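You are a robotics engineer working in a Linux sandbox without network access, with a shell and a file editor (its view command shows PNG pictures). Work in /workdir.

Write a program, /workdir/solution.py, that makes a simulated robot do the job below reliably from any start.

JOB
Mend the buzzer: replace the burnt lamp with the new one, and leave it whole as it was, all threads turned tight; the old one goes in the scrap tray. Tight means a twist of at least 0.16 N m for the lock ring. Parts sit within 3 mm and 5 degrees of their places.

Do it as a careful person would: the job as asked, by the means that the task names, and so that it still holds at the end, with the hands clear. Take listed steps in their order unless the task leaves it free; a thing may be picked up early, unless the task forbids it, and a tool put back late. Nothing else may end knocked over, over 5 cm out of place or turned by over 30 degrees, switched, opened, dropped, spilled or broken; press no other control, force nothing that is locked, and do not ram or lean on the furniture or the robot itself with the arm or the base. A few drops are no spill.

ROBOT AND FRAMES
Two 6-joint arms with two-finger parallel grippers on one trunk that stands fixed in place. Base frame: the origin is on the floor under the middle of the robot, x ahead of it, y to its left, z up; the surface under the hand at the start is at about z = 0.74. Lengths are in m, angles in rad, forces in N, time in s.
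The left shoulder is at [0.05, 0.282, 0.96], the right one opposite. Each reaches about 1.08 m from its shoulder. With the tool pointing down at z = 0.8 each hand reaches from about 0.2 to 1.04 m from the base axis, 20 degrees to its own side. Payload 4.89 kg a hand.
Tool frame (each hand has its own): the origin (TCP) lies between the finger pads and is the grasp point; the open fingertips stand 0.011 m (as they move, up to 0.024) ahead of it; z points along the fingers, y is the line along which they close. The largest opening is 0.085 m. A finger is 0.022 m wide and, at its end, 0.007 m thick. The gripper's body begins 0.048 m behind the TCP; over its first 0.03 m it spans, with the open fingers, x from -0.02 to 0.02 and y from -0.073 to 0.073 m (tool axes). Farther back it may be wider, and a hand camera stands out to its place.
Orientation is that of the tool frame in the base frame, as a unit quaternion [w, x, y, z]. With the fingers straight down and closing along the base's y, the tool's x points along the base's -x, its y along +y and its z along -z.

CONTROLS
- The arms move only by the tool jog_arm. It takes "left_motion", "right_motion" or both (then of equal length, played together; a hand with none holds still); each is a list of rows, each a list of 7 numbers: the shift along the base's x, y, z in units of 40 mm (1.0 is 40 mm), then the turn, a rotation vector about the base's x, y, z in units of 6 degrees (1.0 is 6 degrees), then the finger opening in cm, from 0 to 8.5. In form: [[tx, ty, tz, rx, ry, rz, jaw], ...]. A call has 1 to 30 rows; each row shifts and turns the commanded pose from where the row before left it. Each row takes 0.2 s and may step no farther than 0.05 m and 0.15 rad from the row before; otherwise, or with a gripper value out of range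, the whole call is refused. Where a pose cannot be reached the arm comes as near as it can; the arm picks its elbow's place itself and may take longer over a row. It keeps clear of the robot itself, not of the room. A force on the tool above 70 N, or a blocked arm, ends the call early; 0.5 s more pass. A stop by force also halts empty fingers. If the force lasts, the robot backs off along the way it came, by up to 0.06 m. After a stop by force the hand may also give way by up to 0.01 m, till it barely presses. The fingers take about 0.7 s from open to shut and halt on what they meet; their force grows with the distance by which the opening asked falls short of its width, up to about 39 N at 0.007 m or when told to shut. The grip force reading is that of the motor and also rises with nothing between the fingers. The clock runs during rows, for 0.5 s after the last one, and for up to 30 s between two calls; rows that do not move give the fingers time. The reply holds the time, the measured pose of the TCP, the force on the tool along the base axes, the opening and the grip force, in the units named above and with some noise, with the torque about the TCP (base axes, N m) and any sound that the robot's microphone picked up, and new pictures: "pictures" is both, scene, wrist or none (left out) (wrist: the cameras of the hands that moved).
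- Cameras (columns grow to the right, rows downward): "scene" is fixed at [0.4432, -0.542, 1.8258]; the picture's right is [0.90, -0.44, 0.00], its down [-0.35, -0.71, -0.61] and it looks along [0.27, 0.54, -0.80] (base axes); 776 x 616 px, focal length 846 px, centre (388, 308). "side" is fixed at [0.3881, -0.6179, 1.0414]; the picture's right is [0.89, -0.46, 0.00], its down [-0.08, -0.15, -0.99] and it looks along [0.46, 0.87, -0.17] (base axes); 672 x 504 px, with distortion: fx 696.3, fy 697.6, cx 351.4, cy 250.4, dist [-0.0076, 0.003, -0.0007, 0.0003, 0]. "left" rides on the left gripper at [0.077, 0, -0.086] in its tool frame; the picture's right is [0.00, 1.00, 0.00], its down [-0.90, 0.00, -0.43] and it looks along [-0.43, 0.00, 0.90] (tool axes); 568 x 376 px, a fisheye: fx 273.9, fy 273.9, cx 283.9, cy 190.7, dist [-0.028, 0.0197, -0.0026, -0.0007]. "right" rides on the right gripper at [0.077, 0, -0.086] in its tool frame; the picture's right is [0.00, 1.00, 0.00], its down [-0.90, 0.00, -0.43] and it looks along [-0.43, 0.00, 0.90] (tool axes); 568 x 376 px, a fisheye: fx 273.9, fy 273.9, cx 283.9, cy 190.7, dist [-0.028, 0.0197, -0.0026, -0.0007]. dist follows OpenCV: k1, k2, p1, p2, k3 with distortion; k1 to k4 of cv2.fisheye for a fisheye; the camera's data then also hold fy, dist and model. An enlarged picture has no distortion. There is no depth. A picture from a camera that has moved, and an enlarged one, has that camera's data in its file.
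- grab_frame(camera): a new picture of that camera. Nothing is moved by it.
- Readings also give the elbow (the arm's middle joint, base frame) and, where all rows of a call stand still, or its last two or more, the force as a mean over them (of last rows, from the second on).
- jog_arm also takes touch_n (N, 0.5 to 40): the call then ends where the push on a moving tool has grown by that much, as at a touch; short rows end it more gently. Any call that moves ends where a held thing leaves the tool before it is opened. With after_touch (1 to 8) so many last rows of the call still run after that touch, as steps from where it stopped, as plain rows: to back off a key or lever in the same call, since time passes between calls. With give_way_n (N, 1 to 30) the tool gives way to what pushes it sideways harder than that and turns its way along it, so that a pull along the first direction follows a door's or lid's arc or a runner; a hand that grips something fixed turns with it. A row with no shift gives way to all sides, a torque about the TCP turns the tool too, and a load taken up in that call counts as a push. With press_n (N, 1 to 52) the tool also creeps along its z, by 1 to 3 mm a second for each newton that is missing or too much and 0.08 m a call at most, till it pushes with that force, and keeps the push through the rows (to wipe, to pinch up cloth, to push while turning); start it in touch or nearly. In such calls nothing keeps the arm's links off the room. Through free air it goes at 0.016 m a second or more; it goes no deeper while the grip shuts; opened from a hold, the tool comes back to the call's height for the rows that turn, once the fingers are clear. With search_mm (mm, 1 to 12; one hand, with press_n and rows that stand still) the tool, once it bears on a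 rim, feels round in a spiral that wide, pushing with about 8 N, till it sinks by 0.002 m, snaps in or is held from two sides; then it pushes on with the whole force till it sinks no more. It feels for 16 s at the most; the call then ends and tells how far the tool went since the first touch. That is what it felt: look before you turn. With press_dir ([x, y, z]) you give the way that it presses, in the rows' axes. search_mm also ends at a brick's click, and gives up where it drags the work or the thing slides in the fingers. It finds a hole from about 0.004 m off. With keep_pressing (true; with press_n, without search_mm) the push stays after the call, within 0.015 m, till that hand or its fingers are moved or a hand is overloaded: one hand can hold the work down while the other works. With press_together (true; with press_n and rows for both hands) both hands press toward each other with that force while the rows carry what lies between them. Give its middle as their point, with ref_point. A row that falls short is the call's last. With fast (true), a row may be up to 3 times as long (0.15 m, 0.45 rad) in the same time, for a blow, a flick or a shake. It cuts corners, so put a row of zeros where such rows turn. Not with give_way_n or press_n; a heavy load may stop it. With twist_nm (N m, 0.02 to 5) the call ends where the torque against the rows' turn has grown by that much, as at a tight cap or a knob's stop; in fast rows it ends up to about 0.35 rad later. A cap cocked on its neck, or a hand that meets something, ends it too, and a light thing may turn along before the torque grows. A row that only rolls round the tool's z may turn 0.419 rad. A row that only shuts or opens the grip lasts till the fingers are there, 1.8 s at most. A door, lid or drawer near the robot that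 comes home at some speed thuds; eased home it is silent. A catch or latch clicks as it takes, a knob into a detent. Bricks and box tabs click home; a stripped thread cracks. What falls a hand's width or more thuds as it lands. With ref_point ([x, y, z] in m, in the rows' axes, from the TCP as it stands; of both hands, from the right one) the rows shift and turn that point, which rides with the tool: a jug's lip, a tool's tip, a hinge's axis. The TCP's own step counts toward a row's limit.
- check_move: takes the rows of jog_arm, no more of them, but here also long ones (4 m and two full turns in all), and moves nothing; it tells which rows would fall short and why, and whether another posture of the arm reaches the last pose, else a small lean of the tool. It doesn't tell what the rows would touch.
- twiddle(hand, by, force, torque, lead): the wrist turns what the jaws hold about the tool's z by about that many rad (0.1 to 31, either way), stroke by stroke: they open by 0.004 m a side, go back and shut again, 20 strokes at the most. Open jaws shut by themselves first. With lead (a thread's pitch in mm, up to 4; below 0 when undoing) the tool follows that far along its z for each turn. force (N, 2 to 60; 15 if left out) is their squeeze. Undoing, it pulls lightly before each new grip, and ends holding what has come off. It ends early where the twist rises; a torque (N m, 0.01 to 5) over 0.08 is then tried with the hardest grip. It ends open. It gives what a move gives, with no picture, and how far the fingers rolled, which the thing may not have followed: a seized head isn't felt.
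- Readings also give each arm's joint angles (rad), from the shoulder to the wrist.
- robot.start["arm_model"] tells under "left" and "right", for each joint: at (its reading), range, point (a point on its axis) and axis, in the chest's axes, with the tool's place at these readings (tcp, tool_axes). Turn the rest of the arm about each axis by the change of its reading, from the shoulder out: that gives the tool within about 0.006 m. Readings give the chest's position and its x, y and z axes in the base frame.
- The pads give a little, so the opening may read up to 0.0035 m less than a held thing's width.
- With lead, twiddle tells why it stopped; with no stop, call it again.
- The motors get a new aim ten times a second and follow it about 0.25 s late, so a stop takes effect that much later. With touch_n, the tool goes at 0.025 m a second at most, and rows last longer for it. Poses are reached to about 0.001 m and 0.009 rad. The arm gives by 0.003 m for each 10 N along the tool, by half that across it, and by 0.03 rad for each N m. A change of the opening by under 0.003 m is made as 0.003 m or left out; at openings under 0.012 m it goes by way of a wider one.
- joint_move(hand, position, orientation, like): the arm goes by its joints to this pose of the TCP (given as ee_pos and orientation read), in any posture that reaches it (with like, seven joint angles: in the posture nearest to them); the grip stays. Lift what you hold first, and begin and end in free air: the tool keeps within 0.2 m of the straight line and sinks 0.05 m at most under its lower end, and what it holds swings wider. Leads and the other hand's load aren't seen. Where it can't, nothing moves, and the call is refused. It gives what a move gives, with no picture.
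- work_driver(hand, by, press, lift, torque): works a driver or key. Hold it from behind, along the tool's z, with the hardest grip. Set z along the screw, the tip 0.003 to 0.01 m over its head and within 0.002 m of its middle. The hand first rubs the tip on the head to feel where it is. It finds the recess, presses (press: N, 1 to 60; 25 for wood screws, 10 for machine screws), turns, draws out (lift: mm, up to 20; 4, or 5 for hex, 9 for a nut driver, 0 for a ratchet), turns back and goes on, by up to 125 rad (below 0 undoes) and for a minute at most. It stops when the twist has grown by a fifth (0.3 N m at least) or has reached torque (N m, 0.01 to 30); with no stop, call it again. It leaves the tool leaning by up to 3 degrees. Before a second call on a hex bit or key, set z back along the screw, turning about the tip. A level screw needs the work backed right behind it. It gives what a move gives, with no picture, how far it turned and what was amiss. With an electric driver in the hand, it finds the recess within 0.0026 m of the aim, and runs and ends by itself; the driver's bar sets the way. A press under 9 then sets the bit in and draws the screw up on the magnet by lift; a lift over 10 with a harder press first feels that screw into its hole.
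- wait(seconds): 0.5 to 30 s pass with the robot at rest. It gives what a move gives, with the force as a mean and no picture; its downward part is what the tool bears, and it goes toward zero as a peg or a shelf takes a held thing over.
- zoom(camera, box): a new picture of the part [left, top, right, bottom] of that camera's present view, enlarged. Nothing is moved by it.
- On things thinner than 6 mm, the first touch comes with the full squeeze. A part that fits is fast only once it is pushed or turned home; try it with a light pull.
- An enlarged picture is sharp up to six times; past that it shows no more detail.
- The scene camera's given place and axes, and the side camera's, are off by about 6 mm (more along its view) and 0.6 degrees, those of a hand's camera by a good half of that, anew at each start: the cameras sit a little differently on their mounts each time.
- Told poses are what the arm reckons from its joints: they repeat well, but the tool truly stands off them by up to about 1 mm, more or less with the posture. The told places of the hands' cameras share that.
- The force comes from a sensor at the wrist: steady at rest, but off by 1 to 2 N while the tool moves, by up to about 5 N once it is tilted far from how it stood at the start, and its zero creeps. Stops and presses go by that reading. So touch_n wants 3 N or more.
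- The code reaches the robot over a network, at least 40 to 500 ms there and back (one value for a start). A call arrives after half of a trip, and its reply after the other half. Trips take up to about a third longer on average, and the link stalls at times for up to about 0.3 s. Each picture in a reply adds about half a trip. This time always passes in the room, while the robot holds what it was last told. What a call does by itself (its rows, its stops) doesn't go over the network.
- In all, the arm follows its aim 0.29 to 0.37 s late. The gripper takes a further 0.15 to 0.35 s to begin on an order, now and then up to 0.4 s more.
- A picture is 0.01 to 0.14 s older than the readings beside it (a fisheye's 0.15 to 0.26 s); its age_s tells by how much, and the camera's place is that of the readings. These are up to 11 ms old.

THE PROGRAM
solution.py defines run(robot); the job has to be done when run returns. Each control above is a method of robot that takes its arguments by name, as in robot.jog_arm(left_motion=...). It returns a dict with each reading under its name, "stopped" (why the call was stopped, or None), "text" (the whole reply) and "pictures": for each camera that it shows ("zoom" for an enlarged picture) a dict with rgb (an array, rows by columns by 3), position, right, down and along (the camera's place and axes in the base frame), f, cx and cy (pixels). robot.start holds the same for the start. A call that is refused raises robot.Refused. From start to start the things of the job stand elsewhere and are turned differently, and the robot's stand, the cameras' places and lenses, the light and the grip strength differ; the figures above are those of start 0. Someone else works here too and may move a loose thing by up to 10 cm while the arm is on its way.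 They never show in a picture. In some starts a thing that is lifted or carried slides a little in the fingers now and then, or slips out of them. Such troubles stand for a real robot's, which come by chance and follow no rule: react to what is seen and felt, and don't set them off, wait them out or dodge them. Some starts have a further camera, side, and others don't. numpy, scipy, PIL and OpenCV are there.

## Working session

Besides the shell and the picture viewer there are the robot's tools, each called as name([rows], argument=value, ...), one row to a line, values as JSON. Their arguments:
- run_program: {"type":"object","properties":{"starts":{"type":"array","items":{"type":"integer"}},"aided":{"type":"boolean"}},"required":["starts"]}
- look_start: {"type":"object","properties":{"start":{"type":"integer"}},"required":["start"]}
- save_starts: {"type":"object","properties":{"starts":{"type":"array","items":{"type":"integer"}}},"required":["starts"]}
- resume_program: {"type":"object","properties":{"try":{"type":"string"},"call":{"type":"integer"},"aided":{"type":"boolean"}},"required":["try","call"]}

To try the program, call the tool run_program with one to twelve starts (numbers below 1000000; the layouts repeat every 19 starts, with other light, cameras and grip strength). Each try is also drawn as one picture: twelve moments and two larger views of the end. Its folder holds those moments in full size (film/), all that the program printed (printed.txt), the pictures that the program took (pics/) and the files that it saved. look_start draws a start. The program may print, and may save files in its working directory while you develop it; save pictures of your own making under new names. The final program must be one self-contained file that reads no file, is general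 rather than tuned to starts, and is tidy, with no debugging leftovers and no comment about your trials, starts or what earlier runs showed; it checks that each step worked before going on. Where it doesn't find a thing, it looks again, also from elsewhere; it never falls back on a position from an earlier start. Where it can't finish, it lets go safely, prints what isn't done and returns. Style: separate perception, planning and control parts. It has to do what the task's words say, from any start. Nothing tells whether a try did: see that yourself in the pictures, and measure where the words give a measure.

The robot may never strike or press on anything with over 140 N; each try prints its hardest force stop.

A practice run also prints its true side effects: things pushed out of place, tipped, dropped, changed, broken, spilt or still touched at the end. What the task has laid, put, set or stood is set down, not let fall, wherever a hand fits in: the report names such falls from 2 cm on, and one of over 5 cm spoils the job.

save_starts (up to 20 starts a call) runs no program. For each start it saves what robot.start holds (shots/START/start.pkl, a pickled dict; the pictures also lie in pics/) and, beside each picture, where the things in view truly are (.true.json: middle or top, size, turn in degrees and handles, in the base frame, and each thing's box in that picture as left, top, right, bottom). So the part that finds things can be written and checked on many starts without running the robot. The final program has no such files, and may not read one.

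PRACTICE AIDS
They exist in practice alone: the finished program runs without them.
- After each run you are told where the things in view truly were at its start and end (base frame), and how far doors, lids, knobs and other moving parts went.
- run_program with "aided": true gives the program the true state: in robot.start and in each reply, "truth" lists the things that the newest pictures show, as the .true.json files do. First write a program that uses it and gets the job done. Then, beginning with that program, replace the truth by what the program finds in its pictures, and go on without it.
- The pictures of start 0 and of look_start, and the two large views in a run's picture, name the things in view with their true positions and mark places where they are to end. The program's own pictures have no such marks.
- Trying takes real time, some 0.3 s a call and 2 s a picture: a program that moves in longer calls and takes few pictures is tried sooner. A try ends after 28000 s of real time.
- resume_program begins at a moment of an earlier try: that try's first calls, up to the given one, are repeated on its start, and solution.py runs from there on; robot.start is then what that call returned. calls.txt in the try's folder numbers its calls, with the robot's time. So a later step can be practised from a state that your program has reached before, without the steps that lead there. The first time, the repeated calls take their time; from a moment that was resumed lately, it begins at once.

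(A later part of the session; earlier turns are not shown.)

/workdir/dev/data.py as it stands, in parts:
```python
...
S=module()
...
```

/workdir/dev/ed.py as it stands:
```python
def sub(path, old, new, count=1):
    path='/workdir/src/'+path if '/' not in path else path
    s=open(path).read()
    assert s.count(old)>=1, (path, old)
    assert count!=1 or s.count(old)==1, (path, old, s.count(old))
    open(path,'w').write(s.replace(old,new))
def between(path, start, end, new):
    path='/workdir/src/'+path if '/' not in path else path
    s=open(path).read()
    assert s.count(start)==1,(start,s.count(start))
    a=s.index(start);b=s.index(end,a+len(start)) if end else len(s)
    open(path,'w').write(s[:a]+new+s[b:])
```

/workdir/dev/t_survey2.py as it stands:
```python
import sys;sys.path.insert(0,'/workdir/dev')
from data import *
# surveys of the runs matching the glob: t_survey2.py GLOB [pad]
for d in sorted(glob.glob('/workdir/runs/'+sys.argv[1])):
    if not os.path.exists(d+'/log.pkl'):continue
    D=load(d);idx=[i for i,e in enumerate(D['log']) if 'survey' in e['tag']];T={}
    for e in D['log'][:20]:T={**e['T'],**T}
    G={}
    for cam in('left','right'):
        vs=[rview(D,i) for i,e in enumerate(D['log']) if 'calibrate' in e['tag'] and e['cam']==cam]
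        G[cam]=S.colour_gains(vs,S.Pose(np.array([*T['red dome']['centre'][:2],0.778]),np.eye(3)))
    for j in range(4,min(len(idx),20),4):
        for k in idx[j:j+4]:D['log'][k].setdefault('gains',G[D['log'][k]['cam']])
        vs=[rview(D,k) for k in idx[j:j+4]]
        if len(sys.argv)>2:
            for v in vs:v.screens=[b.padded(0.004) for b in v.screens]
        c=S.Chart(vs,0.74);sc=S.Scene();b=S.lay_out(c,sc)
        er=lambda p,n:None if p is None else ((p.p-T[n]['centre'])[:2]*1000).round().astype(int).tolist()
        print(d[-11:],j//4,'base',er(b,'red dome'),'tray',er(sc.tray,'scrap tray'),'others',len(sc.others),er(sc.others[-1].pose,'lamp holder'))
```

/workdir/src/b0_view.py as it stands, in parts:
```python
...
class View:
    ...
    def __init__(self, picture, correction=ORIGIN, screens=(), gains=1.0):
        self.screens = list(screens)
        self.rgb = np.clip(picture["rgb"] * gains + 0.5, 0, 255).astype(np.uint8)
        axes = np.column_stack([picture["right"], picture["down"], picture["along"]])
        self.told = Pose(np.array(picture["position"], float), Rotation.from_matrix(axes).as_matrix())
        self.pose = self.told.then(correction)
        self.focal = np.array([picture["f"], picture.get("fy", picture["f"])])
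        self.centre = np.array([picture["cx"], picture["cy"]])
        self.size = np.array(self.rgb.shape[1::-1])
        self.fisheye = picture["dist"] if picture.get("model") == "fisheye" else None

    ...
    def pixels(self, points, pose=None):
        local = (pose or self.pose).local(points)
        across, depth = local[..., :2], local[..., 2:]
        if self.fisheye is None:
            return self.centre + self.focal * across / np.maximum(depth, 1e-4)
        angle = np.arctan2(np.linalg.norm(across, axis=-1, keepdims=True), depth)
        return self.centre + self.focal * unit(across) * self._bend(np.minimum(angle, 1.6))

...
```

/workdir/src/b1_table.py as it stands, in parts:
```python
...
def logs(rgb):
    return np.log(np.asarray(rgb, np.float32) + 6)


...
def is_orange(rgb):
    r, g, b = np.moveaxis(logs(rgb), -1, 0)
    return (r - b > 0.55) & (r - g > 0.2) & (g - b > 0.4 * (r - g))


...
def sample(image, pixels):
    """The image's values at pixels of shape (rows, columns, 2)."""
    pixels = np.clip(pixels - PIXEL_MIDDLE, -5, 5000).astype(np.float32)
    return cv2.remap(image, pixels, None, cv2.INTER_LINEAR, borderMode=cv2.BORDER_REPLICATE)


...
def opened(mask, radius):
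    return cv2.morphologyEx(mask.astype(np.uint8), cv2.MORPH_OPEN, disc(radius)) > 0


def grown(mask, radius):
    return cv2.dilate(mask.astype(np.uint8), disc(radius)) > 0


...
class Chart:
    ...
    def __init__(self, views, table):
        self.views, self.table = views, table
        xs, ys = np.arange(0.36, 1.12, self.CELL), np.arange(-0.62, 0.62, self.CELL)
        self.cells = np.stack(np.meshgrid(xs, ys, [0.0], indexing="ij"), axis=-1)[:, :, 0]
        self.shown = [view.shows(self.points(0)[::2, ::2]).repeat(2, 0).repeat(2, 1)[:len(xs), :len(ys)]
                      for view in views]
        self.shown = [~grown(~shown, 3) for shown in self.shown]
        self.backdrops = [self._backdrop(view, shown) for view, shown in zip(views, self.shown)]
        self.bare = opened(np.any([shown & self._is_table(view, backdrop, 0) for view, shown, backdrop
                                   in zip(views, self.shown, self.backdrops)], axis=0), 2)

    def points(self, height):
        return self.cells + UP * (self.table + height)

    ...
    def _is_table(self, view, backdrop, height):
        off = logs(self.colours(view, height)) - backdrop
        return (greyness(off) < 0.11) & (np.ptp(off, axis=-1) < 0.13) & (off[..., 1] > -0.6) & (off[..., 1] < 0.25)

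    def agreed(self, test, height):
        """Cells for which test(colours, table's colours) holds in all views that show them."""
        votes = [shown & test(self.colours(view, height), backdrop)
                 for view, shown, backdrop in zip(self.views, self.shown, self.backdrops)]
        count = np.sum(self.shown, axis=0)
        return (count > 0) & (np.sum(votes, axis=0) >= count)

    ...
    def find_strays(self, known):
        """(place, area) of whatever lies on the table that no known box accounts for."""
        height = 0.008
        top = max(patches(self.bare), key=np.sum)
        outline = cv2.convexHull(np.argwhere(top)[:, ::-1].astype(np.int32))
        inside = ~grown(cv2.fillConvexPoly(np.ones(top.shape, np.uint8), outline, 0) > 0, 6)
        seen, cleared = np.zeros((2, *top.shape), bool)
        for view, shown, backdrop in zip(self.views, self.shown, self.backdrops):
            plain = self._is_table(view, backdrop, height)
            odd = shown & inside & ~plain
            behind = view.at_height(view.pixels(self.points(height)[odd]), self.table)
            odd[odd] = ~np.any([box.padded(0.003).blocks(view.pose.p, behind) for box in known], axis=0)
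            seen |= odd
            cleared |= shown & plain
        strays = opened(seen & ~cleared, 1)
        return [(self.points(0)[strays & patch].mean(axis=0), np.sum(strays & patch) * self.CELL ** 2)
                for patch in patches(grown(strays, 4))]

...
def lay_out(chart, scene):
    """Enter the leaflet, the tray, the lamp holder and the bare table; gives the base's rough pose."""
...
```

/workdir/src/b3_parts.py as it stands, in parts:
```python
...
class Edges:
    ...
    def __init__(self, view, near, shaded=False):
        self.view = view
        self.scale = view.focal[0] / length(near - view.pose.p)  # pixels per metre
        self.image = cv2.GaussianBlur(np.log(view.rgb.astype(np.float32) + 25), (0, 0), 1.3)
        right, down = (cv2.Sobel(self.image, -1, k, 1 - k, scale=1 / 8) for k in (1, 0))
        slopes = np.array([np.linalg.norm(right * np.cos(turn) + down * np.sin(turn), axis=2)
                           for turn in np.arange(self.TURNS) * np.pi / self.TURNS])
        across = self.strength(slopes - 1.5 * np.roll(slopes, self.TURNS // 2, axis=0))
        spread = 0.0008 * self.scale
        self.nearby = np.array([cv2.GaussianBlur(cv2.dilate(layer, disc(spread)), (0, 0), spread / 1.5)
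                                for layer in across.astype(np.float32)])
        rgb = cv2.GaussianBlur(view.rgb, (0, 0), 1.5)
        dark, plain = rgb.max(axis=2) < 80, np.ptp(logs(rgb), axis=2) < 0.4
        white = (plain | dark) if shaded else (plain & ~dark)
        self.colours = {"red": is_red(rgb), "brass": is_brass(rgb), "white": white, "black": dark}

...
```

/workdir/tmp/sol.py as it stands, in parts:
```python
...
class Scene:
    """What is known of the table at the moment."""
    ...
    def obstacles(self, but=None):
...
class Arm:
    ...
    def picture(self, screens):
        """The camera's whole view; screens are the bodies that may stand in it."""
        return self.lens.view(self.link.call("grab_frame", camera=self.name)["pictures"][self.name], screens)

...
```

View /workdir/tmp/a.png

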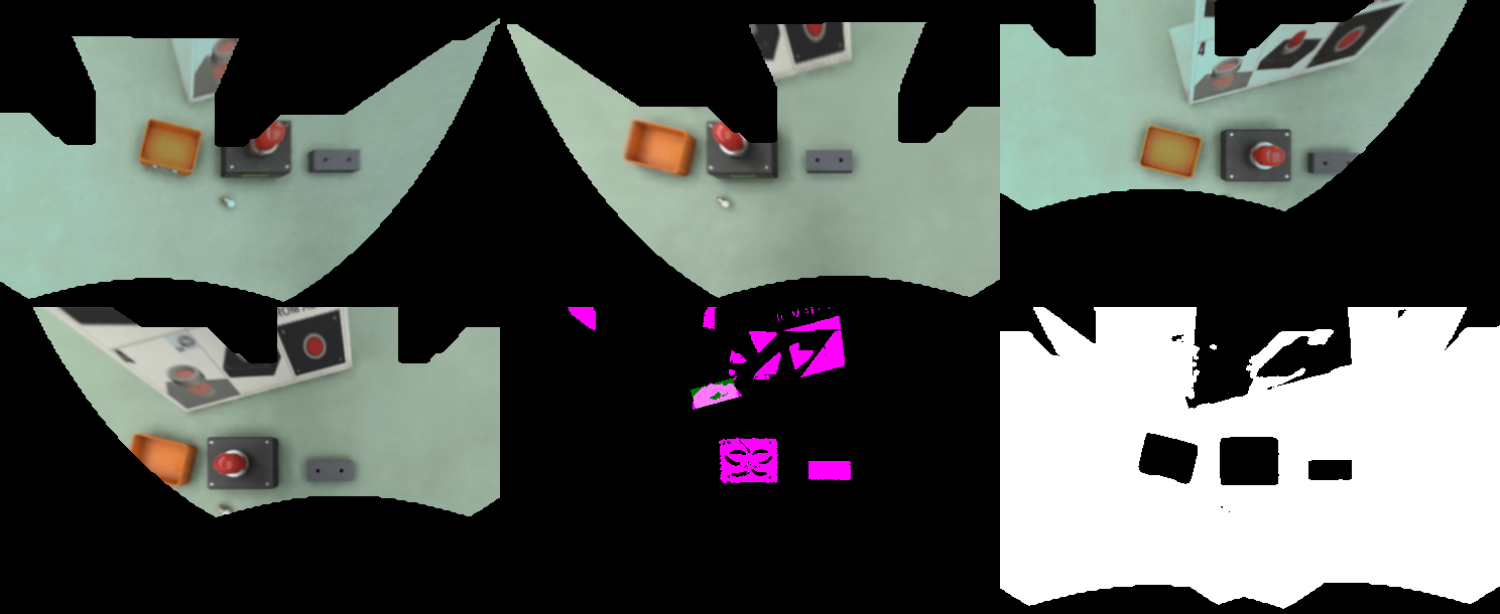

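```bash
cd /workdir && python3 - <<'EOF'
import sys;sys.path.insert(0,'/workdir/dev')
from ed import *
sub('b0_view.py','''.astype(np.uint8)
        axes =''','''.astype(np.uint8)
        self.glare = (picture["rgb"].max(axis=2) > 250).astype(np.uint8)
        axes =''')
sub('b1_table.py','''        self.bare = opened(np.any([shown & self._is_table(view, backdrop, 0) for view, shown, backdrop
                                   in zip(views, self.shown, self.backdrops)], axis=0), 2)
''','''        self.bare = opened(self._any_shows_table(0), 2)
''')
sub('b1_table.py','''    def agreed(self''','''    def _any_shows_table(self, height):
        """Cells through which the table is seen. Glare spoils colours, so it counts only where all views have it."""
        table = [shown & self._is_table(view, backdrop, height)
                 for view, shown, backdrop in zip(self.views, self.shown, self.backdrops)]
        sound = [shown & ~grown(sample(view.glare, view.pixels(self.points(height))), 2)
                 for view, shown in zip(self.views, self.shown)]
        return np.any(table & (sound | ~np.any(sound, axis=0)), axis=0)

    def agreed(self''')
sub('b1_table.py','''        seen, cleared = np.zeros((2, *top.shape), bool)
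''','''        seen = np.zeros(top.shape, bool)
''')
sub('b1_table.py','''            plain = self._is_table(view, backdrop, height)
            odd = shown & inside & ~plain
''','''            odd = shown & inside & ~self._is_table(view, backdrop, height)
''')
sub('b1_table.py','''            cleared |= shown & plain
        strays = opened(seen & ~cleared, 1)''','''        strays = opened(seen & ~self._any_shows_table(height), 1)''')
sub('b1_table.py','(r - g > 0.2) & (g - b > 0.4','(r - g > 0.12) & (g - b > 0.4')
sub('b3_parts.py','np.ptp(logs(rgb), axis=2) < 0.4','np.ptp(logs(rgb), axis=2) < 0.55')
s=open('dev/t_survey2.py').read()
s=s.replace("sc=S.Scene();b=S.lay_out(c,sc)","sc=S.Scene();b=sc.base=S.lay_out(c,sc);st=c.find_strays(sc.obstacles())").replace("'lamp holder'))","'lamp holder'),[(*p[:2].round(2).tolist(),int(a*1e6)) for p,a in st],T['new lamp']['centre'][:2])").replace("min(len(idx),20)","min(len(idx),int(os.environ.get('N',8)))")
open('dev/t_survey2.py','w').write(s)
EOF
python3 dev/t_survey2.py '02[03]*' pad
```

```text
/020_start0 1 base [-1, 0] tray [-2, -1] others 2 [0, 3] [(0.85, -0.12, 400), (1.03, 0.29, 3418)] [0.849, -0.123]
020_start12 1 base [0, 2] tray [-2, -2] others 2 [-1, 3] [(0.65, -0.18, 375), (0.83, 0.56, 4493), (1.05, 0.55, 450)] [0.648, -0.179]
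/020_start4 1 base [-1, 2] tray [-4, -1] others 2 [-1, 1] [(0.87, -0.01, 412)] [0.874, -0.011]
/020_start9 1 base [-1, 0] tray [-3, -3] others 2 [-3, 1] [(0.62, -0.14, 500), (1.01, 0.6, 1125)] [0.617, -0.141]
/023_start1 1 base [1, 1] tray [-1, 0] others 2 [-1, 4] [(0.84, -0.11, 387), (0.98, 0.61, 656), (1.07, 0.59, 250)] [0.842, -0.113]
023_start10 1 base [0, 0] tray [-1, -3] others 2 [-1, 0] [(0.64, -0.11, 368)] [0.643, -0.11]
023_start11 1 base [-1, 0] tray [0, -1] others 2 [0, 0] [(0.81, -0.26, 281)] [0.809, -0.262]
023_start13 1 base [1, 2] tray [0, -1] others 2 [-1, 1] [(0.76, 0.09, 175), (0.86, -0.06, 406)] [0.864, -0.057]
023_start14 1 base [0, 0] tray [-2, -1] others 2 [-1, 1] [(0.85, -0.21, 256)] [0.853, -0.212]
023_start18 1 base [-1, 1] tray [-2, -1] others 2 [-2, 2] [(0.58, -0.21, 412), (0.91, 0.6, 62), (0.95, 0.6, 31), (1.02, 0.61, 812)] [0.575, -0.214]
/023_start2 1 base [0, 0] tray [-1, 0] others 2 [0, 1] [(0.62, 0.06, 350)] [0.618, 0.058]
/023_start3 1 base [0, 0] tray [-1, -2] others 2 [-1, 1] [(0.76, -0.26, 356)] [0.761, -0.264]
/023_start5 1 base [-1, 1] tray [-2, 0] others 2 [-1, 1] [(0.6, -0.08, 356), (0.88, 0.6, 125), (0.99, 0.61, 1362)] [0.6, -0.086]
/023_start7 1 base [1, 0] tray [0, -2] others 2 [0, 0] [(0.69, -0.06, 362)] [0.688, -0.057]
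/023_start8 1 base [1, -1] tray [0, -3] others 2 [0, 1] [(0.58, -0.15, 400), (1.05, -0.59, 187), (1.09, -0.59, 68)] [0.579, -0.147]
```

```bash
cd /workdir && wc -l src/*.py && ls runs | tail -30
```

```text
  341 src/a_model.py
   78 src/b0_view.py
  212 src/b1_table.py
   79 src/b2_base.py
  242 src/b3_parts.py
  291 src/c_planning.py
  175 src/d_control.py
  586 src/e_job.py
 2004 total
017_start103
017_start104
017_start105
017_start106
017_start107
017_start108
017_start109
017_start110
017_start111
017_start112
018_start0
019_start0
020_start0
020_start12
020_start4
020_start9
021_start9
022_start9
023_start1
023_start10
023_start11
023_start13
023_start14
023_start18
023_start2
023_start3
023_start5
023_start6
023_start7
023_start8
```

```bash
cd /workdir && cat src/e_job.py
```

```text
# =============================================================================
# The job
# =============================================================================

SURE = 0.3              # the agreement from which a part counts as seen
TOUCH = 4.0


class Workplace:
    """Both arms, what is known of the table, and getting about over it."""

    def __init__(self, robot):
        self.link = Link(robot)
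        self.left, self.right = self.arms = Arm(self.link, "left"), Arm(self.link, "right")
        self.scene = Scene()

    def other(self, arm):
        return self.left if arm is self.right else self.right

    def nearest_first(self, place):
        return sorted(self.arms, key=lambda arm: length(place - shoulder(arm.side)))

    def try_travel(self, arm, goal, then=()):
        """Go to the goal if there is a way, and the poses that follow are in reach too."""
        boxes = self.scene.obstacles() + self.other(arm).boxes()
        poses = route(arm.pose, goal, arm.side, arm.opening, arm.load, boxes, self.scene.table)
        if poses is None or not arm.can_reach(poses + list(then)):
            return False
        arm.move(*poses)
        return True

    def travel(self, arm, goal):
        if not self.try_travel(arm, goal):
            raise Setback(f"the {arm.name} hand has no way to where it is needed")

    def go_home(self, arm):
        goal = home(arm.side, self.scene.table)
        if length(arm.pose.p - goal.p) > 0.02:
            self.travel(arm, goal)

    def make_room(self, arm):
        self.go_home(self.other(arm))


class Eyes:
    """Moves the hands' cameras about and keeps the scene up to date."""

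    CALIBRATION_VIEWS = ((0, 0, 0.26), (-75, 0, 0.21), (75, 0, 0.21), (130, 0, 0.24), (75, -30, 0.22), (-10, -25, 0.24))

    def __init__(self, place):
        self.place, self.scene = place, place.scene
        self.calibrated = False
        self.surveys = 0

    def screens(self, arm, but=None):
        """What may hide something from this arm's camera."""
        boxes = arm.boxes(camera=False) + self.place.other(arm).boxes() + self.scene.obstacles(but)
        return boxes + [holder.load.part.box(holder.load.lie.moved(holder.pose))
                        for holder in self.place.arms if holder.load and holder.load.part is not but]

    def close_up(self, arm, target, radius, subject=None):
        return arm.close_up(target, radius, self.screens(arm, subject))

    def look_round(self, target, radius, subject=None, count=2, arms=None):
        """Close-ups of a place from different sides; gives (arm, views)."""
        for arm in arms or self.place.nearest_first(target):
            self.place.make_room(arm)
            arm.set_jaw(FULL_OPENING)
            views = []
            for pose in viewpoints(arm.lens.mount, arm.side, target, self.scene.obstacles(subject), self.scene.table):
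                eye = pose.world(arm.lens.mount.p)
                fresh = all(angle_between(eye - target, view.pose.p - target) > 25 * DEG for view in views)
                if fresh and len(views) < count and self.place.try_travel(arm, pose):
                    views.append(self.close_up(arm, target, radius, subject))
            if views:
                return arm, views
        return None, []

    # ---- the whole table ----

    def take_stock(self):
        """Find the things on the table, and every part whose place is not known."""
        if not self.calibrated:
            self.survey()
            self.calibrate()
        chart = self.survey()
        if self.scene.tray is None:
            raise Setback("the scrap tray is not to be seen")
        self.find_base()
        strays = chart.find_strays(self.scene.obstacles())
        for part in PARTS:
            if part not in self.scene.fitted and part not in self.scene.lies:
                self.search(part, strays)

    def survey(self):
        """Look down on the table from four places, which differ from one survey to the next."""
        ahead, aside = ((0, 0), (0.02, 0.03), (-0.04, 0.08), (0.03, -0.04))[self.surveys % 4]
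        self.surveys += 1
        views = []
        for x in (0.58, 0.80):
            for arm in sorted(self.place.arms, key=lambda arm: arm.side * arm.pose.p[1]):
                arm.set_jaw(FULL_OPENING)
                station = np.array([x + ahead, arm.side * (0.2 + aside), self.scene.table + 0.31])
                self.place.travel(arm, Pose(station, DOWN))
            for arm in self.place.arms:
                hands = arm.boxes(camera=False) + self.place.other(arm).boxes()
                views.append(arm.picture([box.padded(0.004) for box in hands]))
        chart = Chart(views, self.scene.table)
        self.scene.base = lay_out(chart, self.scene)
        if self.scene.base is None:
            raise Setback("the buzzer is not to be seen")
        return chart

    def calibrate(self):
        """Work out how each camera sits and tints, and the table's height, from the base and its screws."""
        heights = []
        for arm in self.place.arms:
            self.place.make_room(arm)
            sightings, rough = [], self.scene.base
            for yaw, pitch, distance in self.CALIBRATION_VIEWS:
                pose = viewpoint(arm.lens.mount, rough.p, -arm.side * yaw * DEG, pitch * DEG, distance)
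                if self.place.try_travel(arm, pose):
                    view = self.close_up(arm, rough.p, 0.1)
                    sightings.append((view, find_screws(view, rough, 0.03)))
            if sum(len(screws) > 2 for _, screws in sightings) < 4:
                raise Setback("the base's screws are not to be seen")
            base, correction, misfit = fit_base(sightings, rough, arm.lens.correction, calibrate=True)
            if misfit > 4:
                raise Setback("the pictures of the base do not agree")
            arm.lens.correction, self.scene.base = correction, base
            arm.lens.gains = arm.lens.gains * colour_gains([view for view, _ in sightings], base)
            heights.append(base.p[2])
        self.scene.table = np.mean(heights) - BASE_SIZE[2]
        self.calibrated = True

    # ---- the base and the tray ----

    def place_base(self, arm, views, doubt):
        sightings = [(view, find_screws(view, self.scene.base, doubt)) for view in views]
        if any(screws for _, screws in sightings):
            base, _, misfit = fit_base(sightings, self.scene.base, arm.lens.correction, calibrate=False)
            if misfit < 6:
                self.scene.base = base
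                return
        raise Setback("the buzzer is not where it was")

    def find_base(self, arms=None):
        self.place_base(*self.look_round(self.scene.base.p, 0.1, count=1, arms=arms), doubt=0.03)

    def check_base(self, arm):
        """Take the base's place anew from where the hand stands."""
        self.place_base(arm, [self.close_up(arm, self.scene.base.p, 0.1)], doubt=0.015)

    def check_tray(self, arm):
        if tray_share(arm.picture(self.screens(arm)), self.scene.tray) < 0.8:
            raise Setback("the scrap tray is not where it was")

    # ---- the parts ----

    def search(self, part, strays):
        """Look at the likely places for a missing part, the nearest first."""
        scene = self.scene
        last = scene.lost.get(part, scene.base.p)
        corners = scene.base.world([(x, y, 0) for x in (0.03, -0.03) for y in (0.04, -0.04)])
        usual = 1.4 * part.radius * max(part.height, 1.4 * part.radius)
        places = ([(stray, 0.03, 0.2 * abs(np.log(area / usual))) for stray, area in strays]
                  + [(corner, 0.045, 0.4) for corner in corners] + [(scene.tray.p, 0.065, 0.4)])
        if part in scene.lost and length((last - scene.base.p)[:2]) < 0.04:
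            seat = scene.seated(part, proud=True)
            _, views = self.look_round(seat.middle, 0.05, part)
            if views and self.sits_on_neck(part, views, seat):
                return scene.note_fitted(part)
        for spot, reach, _ in sorted(places, key=lambda place: length((place[0] - last)[:2]) + place[2]):
            if any(other.box(lie).distance(spot) < 0.005 and reach < 0.04 for other, lie in scene.lies.items()):
                continue
            _, views = self.look_round(spot + UP * 0.01, reach + part.radius + 0.01, part)
            if views:
                score, lie = match_resting(part, views, spot, reach, scene)
                if score > SURE:
                    return scene.note(part, lie)
        raise Setback(f"the {part.name} is not to be found")

    @staticmethod
    def sits_on_neck(part, views, seat):
        score, lie = match_near(part, views, seat, 0.004)
        return score > SURE and length(lie.middle - seat.middle) < 0.003 and lie.tilt < 5 * DEG

    def check_fitted(self, arm, part, proud=False):
        seat = self.scene.seated(part, proud)
        if not self.sits_on_neck(part, [self.close_up(arm, seat.middle, 0.045, part)], seat):
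            self.scene.note_lost(part, seat.middle)
            raise Setback(f"the {part.name} is not on its seat")

    def check_loose(self, arm, part):
        """Take a loose part's place anew from where the hand stands."""
        believed = self.scene.lies[part]
        view = self.close_up(arm, believed.middle, part.radius + 0.028, part)
        score, lie = match_near(part, [view], believed, 0.01)
        if score < SURE:
            self.scene.note_lost(part, believed.middle)
            raise Setback(f"the {part.name} is not where it was")
        self.scene.note(part, lie)
        return lie

    def check_held(self, arm):
        """See whether the part has slid in the fingers, and allow for it."""
        part, believed = arm.load.part, arm.load.lie.moved(arm.pose)
        view = self.close_up(arm, believed.middle, part.radius + 0.02, part)
        score, lie = match_held(part, [view], believed, arm.pose)
        if score < SURE:
            raise Setback(f"the {part.name} is not to be seen in the fingers")
        if length(lie.middle - believed.middle) > 0.003 or angle_between(lie.axis, believed.axis) > 5 * DEG:
            arm.load = held(part, lie, arm.pose, arm.load.width)


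class Hands:
    """Taking, laying down and holding fast."""

    def __init__(self, place, eyes):
        self.place, self.eyes, self.scene = place, eyes, place.scene

    def take(self, part, arms, for_fitting):
        """Pick a loose part up; gives the arm and its grip."""
        lie = self.scene.lies[part]
        options = [(grip.cost + 0.3 * rank, arm, grip) for rank, arm in enumerate(arms)
                   for grip in grips(part, lie, arm.side, self.scene, for_fitting)[:12]]
        for _, arm, grip in sorted(options, key=lambda option: option[0]):
            self.place.make_room(arm)
            arm.set_jaw(grip.opening)
            if self.place.try_travel(arm, grip.pose.shifted(UP * HOVER), then=[grip.pose]):
                break
        else:
            raise Setback(f"no hand can get at the {part.name}")
        seen = self.eyes.check_loose(arm, part)
        grip = follow(grip, lie, seen)
        arm.move(grip.pose.shifted(UP * HOVER), within=0.001)
        touched = arm.feel(grip.pose.shifted(-UP * 0.004 * grip.floored), TOUCH)
        high = arm.pose.p[2] - grip.pose.p[2]
        if touched and high < 0.003:
            arm.withdraw(UP * 0.001)
        if high > 0.003 or not arm.grip(grip.width):
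            self.scene.note_lost(part, seen.middle)
            raise Setback(f"the fingers missed the {part.name}")
        self.pick_up(arm, held(part, seen, arm.pose, grip.width), 0.015)
        return arm, grip

    def pick_up(self, arm, load, rise):
        self.scene.forget(load.part)
        arm.load = load
        arm.withdraw(UP * rise)

    def take_for_fitting(self, part, arms):
        """Take a part, laying it down and gripping anew until it is held the right way up."""
        for _ in range(4):
            arm, grip = self.take(part, arms, for_fitting=True)
            if grip.stage == 0:
                return arm
            self.lay_down(arm, table_placings(arm.load, arm.side, self.scene, arm.pose.p, grip.stage))
        raise Setback(f"the {part.name} could not be turned the right way up")

    def park(self, arm):
        self.lay_down(arm, table_placings(arm.load, arm.side, self.scene, arm.pose.p))

    def lay_down(self, arm, poses, last_look=None):
        """Set the held part down at the first of the poses that turns out to be free."""
        for pose in islice(poses, 12):
            if not self.place.try_travel(arm, pose.shifted(UP * CARRY_HEIGHT), then=[pose]):
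                continue
            if last_look:
                last_look(arm)
            if arm.feel(pose.shifted(-UP * 0.012), TOUCH) and arm.pose.p[2] < pose.p[2] + 0.009:
                break
            arm.withdraw(UP * 0.01)
        else:
            raise Setback(f"there is no place to lay the {arm.load.part.name}")
        part, lie = arm.load.part, settled(arm.load, arm.pose, self.scene)
        arm.release(arm.load.released)
        self.scene.note(part, lie)
        arm.withdraw(UP * HOVER)
        self.eyes.check_loose(arm, part)

    @staticmethod
    def lower(arm, pose):
        """Lower a part until it rests at the pose, pushing a little where a chamfer has to guide it."""
        if not arm.feel(pose.shifted(-UP * 0.005), TOUCH):
            return False
        for _ in range(3):
            height = arm.pose.p[2]
            if height < pose.p[2] + 0.003:
                return True
            arm.feel(pose.shifted(-UP * 0.005), 10)
            if arm.pose.p[2] > height - 0.0005:
                break
        return arm.pose.p[2] < pose.p[2] + 0.003

    def brace(self, arm, at_neck, force):
        """Hold the base down."""
        pose = brace_pose(self.scene.base, arm.side, at_neck)
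        arm.set_jaw(0.0)
        self.place.travel(arm, pose.shifted(UP * 0.015 - pose.R[:, 2] * 0.07))
        hindered = arm.feel(pose.shifted(UP * 0.008), 6)
        if hindered or not arm.feel(pose.shifted(-UP * 0.005), 5) or arm.pose.p[2] > pose.p[2] + 0.004:
            raise Setback("the bracing hand did not come to rest on the base")
        arm.press_down(force, keep_pressing=True)

    @staticmethod
    def back_out(arm):
        arm.withdraw(UP * 0.015 - arm.pose.R[:, 2] * 0.06)

    def let_go(self):
        """Come away from the work, and lay down whatever is held."""
        for arm in sorted(self.place.arms, key=lambda arm: arm.jaw >= arm.opening - 0.001):
            if arm.load:
                arm.withdraw(UP * 0.005)
                continue
            if arm.jaw < arm.opening - 0.001:
                arm.release(arm.opening + 0.012)
            if arm.pose.p[2] < self.scene.table + 0.12:
                self.back_out(arm)
        for arm in self.place.arms:
            if arm.load:
                self.place.make_room(arm)
                self.park(arm)


class Repair:
    """The steps of the job. What has been done is read from the scene, so each can be tried again."""

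    STROKE = 135 * DEG
    RING_GRIP = 0.009       # height of the fingertips over the base's top while they turn the ring
    RING_OPENING = 0.074
    TIGHT = 0.32            # N m, safely over the 0.16 that is asked for

    def __init__(self, robot):
        self.place = Workplace(robot)
        self.scene = self.place.scene
        self.eyes = Eyes(self.place)
        self.hands = Hands(self.place, self.eyes)
        self.lamp_is_home = self.ring_is_tight = self.checked = False

    def steps_left(self):
        fitted, old = self.scene.fitted, self.scene.lies.get(OLD_LAMP)
        opening = not self.lamp_is_home
        steps = [(opening and RING in fitted, "take the lock ring off", self.take_off_ring),
                 (opening and DOME in fitted, "take the dome off", self.take_off_dome),
                 (not (old and self.scene.in_tray(old.middle)), "put the burnt lamp in the tray", self.scrap_lamp),
                 (NEW_LAMP not in fitted, "put the new lamp in", self.insert_lamp),
                 (opening, "press the new lamp home", self.press_lamp_home),
                 (opening or DOME not in fitted, "put the dome on", self.put_on_dome),
                 (opening or RING not in fitted, "put the lock ring on", self.put_on_ring),
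                 (not self.ring_is_tight, "turn the lock ring tight", self.screw_ring_down),
                 (not self.checked, "check the work and clear the hands", self.check_work)]
        return [(name, step) for needed, name, step in steps if needed]

    def stand_over_neck(self, arm, opening, yaw=0.0):
        """Bring the open hand over the buzzer and take its place anew."""
        self.place.make_room(arm)
        arm.set_jaw(opening)
        self.place.travel(arm, upright_pose(self.scene.base, 0.075, opening, yaw))
        self.eyes.check_base(arm)
        arm.move(upright_pose(self.scene.base, 0.075, opening, yaw), within=0.001)

    # ---- the ring ----

    def stroke_ends(self, arm):
        """The yaws between which a hand turns with its camera away from the other, clockwise end first."""
        return sorted([0.0, -arm.side * self.STROKE])

    def ring_pose(self, yaw):
        return upright_pose(self.scene.base, self.RING_GRIP, RING.width, yaw)

    def reach_for_ring(self, arm):
        """Brace the base with the other hand and bring the open fingers down beside the ring."""
        self.stand_over_neck(arm, self.RING_OPENING)
        self.hands.brace(self.place.other(arm), at_neck=False, force=20)
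        if arm.feel(self.ring_pose(0.0), 5):
            raise Setback("the fingers met something beside the lock ring")

    def grip_ring(self, arm, yaw, opening):
        arm.set_jaw(self.RING_OPENING)
        arm.move(self.ring_pose(yaw), within=0.001)
        if not arm.grip(RING.width, opening):
            self.scene.note_lost(RING, self.scene.base.p)
            raise Setback("the lock ring is not on the neck")

    def take_off_ring(self):
        arm = self.place.right
        self.ring_is_tight = False
        self.reach_for_ring(arm)
        for stroke in range(16):
            self.grip_ring(arm, self.stroke_ends(arm)[0], 0.0)
            arm.screw(self.STROKE, 0.3 if stroke else 0.1)
            gripped = arm.pose
            if not arm.feel(gripped.shifted(UP * 0.007), TOUCH):
                break
        else:
            raise Setback("the lock ring does not come off")
        self.scene.forget(RING)
        arm.load = held(RING, self.scene.seated(RING, proud=True), gripped, RING.width)
        self.hands.back_out(self.place.other(arm))
        self.place.make_room(arm)
        self.hands.park(arm)

    def put_on_ring(self):
        self.set_on_neck(self.hands.take_for_fitting(RING, [self.place.right, self.place.left]))

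    def screw_ring_down(self):
        arm = self.place.right
        self.reach_for_ring(arm)
        last, first = self.stroke_ends(arm)
        for _ in range(14):
            self.grip_ring(arm, first, RING.width - 0.004)
            if arm.screw(last - first, 0.14, twist_nm=0.1) and self.takes_torque(arm):
                break
        else:
            self.refit_ring("the lock ring does not take the thread")
        arm.set_jaw(self.RING_OPENING)
        self.hands.back_out(self.place.other(arm))
        if self.ring_height(arm) > RING.seat + RING.height + 0.002:
            self.refit_ring("the lock ring is tight before it is down")
        self.ring_is_tight = True

    def takes_torque(self, arm):
        """Turn the ring on by small steps in a firm grip; tells whether it came to bear the tight torque."""
        arm.set_jaw(self.RING_OPENING)
        idle, twists = arm.twist, []
        self.grip_ring(arm, -arm.side * 90 * DEG, 0.0)
        for _ in range(30):
            arm.screw(-1.2 * DEG, 0.6 * DEG)
            twists.append(arm.twist - idle)
            if sum(twists[-3:]) / 3 > self.TIGHT:   # a firm grip makes single readings chatter
                return True
        return False

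    def ring_height(self, arm):
        """Feel how high the ring's top stands over the base's top."""
        opening, top = DOME.width + 0.006, RING.seat + RING.height
        arm.move(self.ring_pose(0.0), upright_pose(self.scene.base, top + 0.012, opening), within=0.001)
        arm.set_jaw(opening)
        arm.feel(upright_pose(self.scene.base, top - 0.004, opening), TOUCH)
        height = arm.pose.p[2] - fingertip(opening) - self.scene.base.p[2]
        arm.withdraw(UP * HOVER)
        return height

    def refit_ring(self, reason):
        self.hands.let_go()
        self.take_off_ring()
        raise Setback(reason)

    # ---- the dome ----

    def take_off_dome(self):
        arm, lie = self.place.right, self.scene.seated(DOME)
        self.stand_over_neck(arm, DOME.width + 2 * DOME.gap)
        height = DOME.seat + DOME.height / 2 + DOME.holds[0] - DOME.depth
        if arm.feel(upright_pose(self.scene.base, height, DOME.width), TOUCH) or not arm.grip(DOME.width):
            self.scene.note_lost(DOME, lie.middle)
            raise Setback("the fingers missed the dome")
        self.hands.pick_up(arm, held(DOME, self.scene.seated(DOME), arm.pose, DOME.width), 0.015)
        self.hands.park(arm)

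    def put_on_dome(self):
        self.set_on_neck(self.hands.take_for_fitting(DOME, [self.place.right, self.place.left]))

    # ---- the lamps ----

    def scrap_lamp(self):
        arms = self.place.nearest_first(self.scene.tray.p)
        if OLD_LAMP in self.scene.fitted:
            arm = self.pull_lamp(arms[0])
        else:
            arm, _ = self.hands.take(OLD_LAMP, arms, for_fitting=False)
        self.hands.lay_down(arm, tray_placings(arm.load, arm.side, self.scene), last_look=self.eyes.check_tray)

    def pull_lamp(self, arm):
        """Draw the burnt lamp out of its socket while the other hand holds the base down."""
        bracer = self.place.other(arm)
        self.stand_over_neck(arm, OLD_LAMP.width + 2 * OLD_LAMP.gap)
        self.eyes.check_fitted(arm, OLD_LAMP)
        lie = self.scene.seated(OLD_LAMP)
        pose = pulling_pose(lie, brace_pose(self.scene.base, bracer.side, True).R[:, 2])
        self.place.travel(arm, pose.shifted(-pose.R[:, 2] * 0.11))
        self.hands.brace(bracer, at_neck=True, force=45)
        if arm.feel(pose, 6) or not arm.grip(OLD_LAMP.width):
            raise Setback("the fingers missed the burnt lamp")
        load = held(OLD_LAMP, lie, arm.pose, OLD_LAMP.width)
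        idle = arm.push
        arm.feel(arm.pose.shifted(UP * 0.026), 40)
        if arm.pose.p[2] < pose.p[2] + 0.014 or arm.push < idle - 8:
            arm.feel(pose, 40)
            raise Setback("the burnt lamp does not come out")
        self.scene.forget(OLD_LAMP)
        arm.load = load
        self.hands.back_out(bracer)
        self.place.make_room(arm)
        return arm

    def insert_lamp(self):
        self.lamp_is_home, self.place.link.heard = False, ""
        arms = self.place.nearest_first(self.scene.lies[NEW_LAMP].middle)
        self.set_on_neck(self.hands.take_for_fitting(NEW_LAMP, arms))

    def press_lamp_home(self):
        arm, top = self.place.right, NEW_LAMP.seat + NEW_LAMP.height
        self.stand_over_neck(arm, NEW_LAMP.width + 2 * NEW_LAMP.gap)
        self.eyes.check_fitted(arm, NEW_LAMP, proud=True)
        arm.set_jaw(0.0)
        pose = upright_pose(self.scene.base, top, 0.0)
        if not arm.feel(pose.shifted(-UP * 0.003), TOUCH) or arm.pose.p[2] > pose.p[2] + 0.005:
            raise Setback("the new lamp is not in its socket")
        for force in (28, 46):
            arm.press_down(force)
            if "snap" in self.place.link.heard:
                break
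        else:
            if arm.pose.p[2] > pose.p[2]:
                raise Setback("the new lamp does not go home")
        arm.withdraw(UP * 0.04)
        self.lamp_is_home = True

    # ---- for all parts ----

    def set_on_neck(self, arm):
        """Lower the held part onto its place and let go of it there."""
        scene, part = self.scene, arm.load.part

        def resting_pose():
            return fitting_pose(arm.load, scene.seated(part, proud=True), arm.side)

        rise = UP * (scene.summit() + TRAVEL_MARGIN + 0.003 - scene.base.p[2] - part.seat - part.proud)
        self.place.travel(arm, resting_pose().shifted(rise))
        if part is not NEW_LAMP:
            self.eyes.check_base(arm)
        for aside in (0 * X, 0 * X, Y, -Y, X, -X):
            self.eyes.check_held(arm)
            pose = resting_pose().shifted(aside * 0.0025)
            arm.move(pose.shifted(rise), within=0.001)
            if self.hands.lower(arm, pose):
                break
            arm.withdraw(pose.p + rise - arm.pose.p)
        else:
            raise Setback(f"the {part.name} does not go down onto its place")
        arm.release(arm.load.released)
        scene.note_fitted(part)
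        self.hands.back_out(arm)
        if part is DOME:
            self.eyes.check_fitted(arm, part)

    def check_work(self):
        arm = self.place.right
        self.stand_over_neck(arm, FULL_OPENING)
        self.eyes.check_fitted(arm, DOME)
        arm, views = self.eyes.look_round(self.scene.lies[OLD_LAMP].middle, 0.04, OLD_LAMP, count=1)
        self.eyes.check_tray(arm)
        self.eyes.check_loose(arm, OLD_LAMP)
        for arm in self.place.arms:
            self.place.go_home(arm)
        self.checked = True


MOST_SETBACKS = 12


def run(robot):
    repair = Repair(robot)
    for _ in range(MOST_SETBACKS):
        try:
            repair.hands.let_go()
            repair.eyes.take_stock()
            while steps := repair.steps_left():
                name, step = steps[0]
                print(f"Step: {name}")
                step()
            print("The buzzer is mended.")
            return
        except Setback as setback:
            print(f"Setback: {setback}")
            if isinstance(setback, Slip):
                repair.scene.note_lost(setback.part, setback.place)
    with suppress(Setback):
        repair.hands.let_go()
        for arm in repair.place.arms:
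            repair.place.go_home(arm)
    print("Not done: " + "; ".join(name for name, _ in repair.steps_left()))
```

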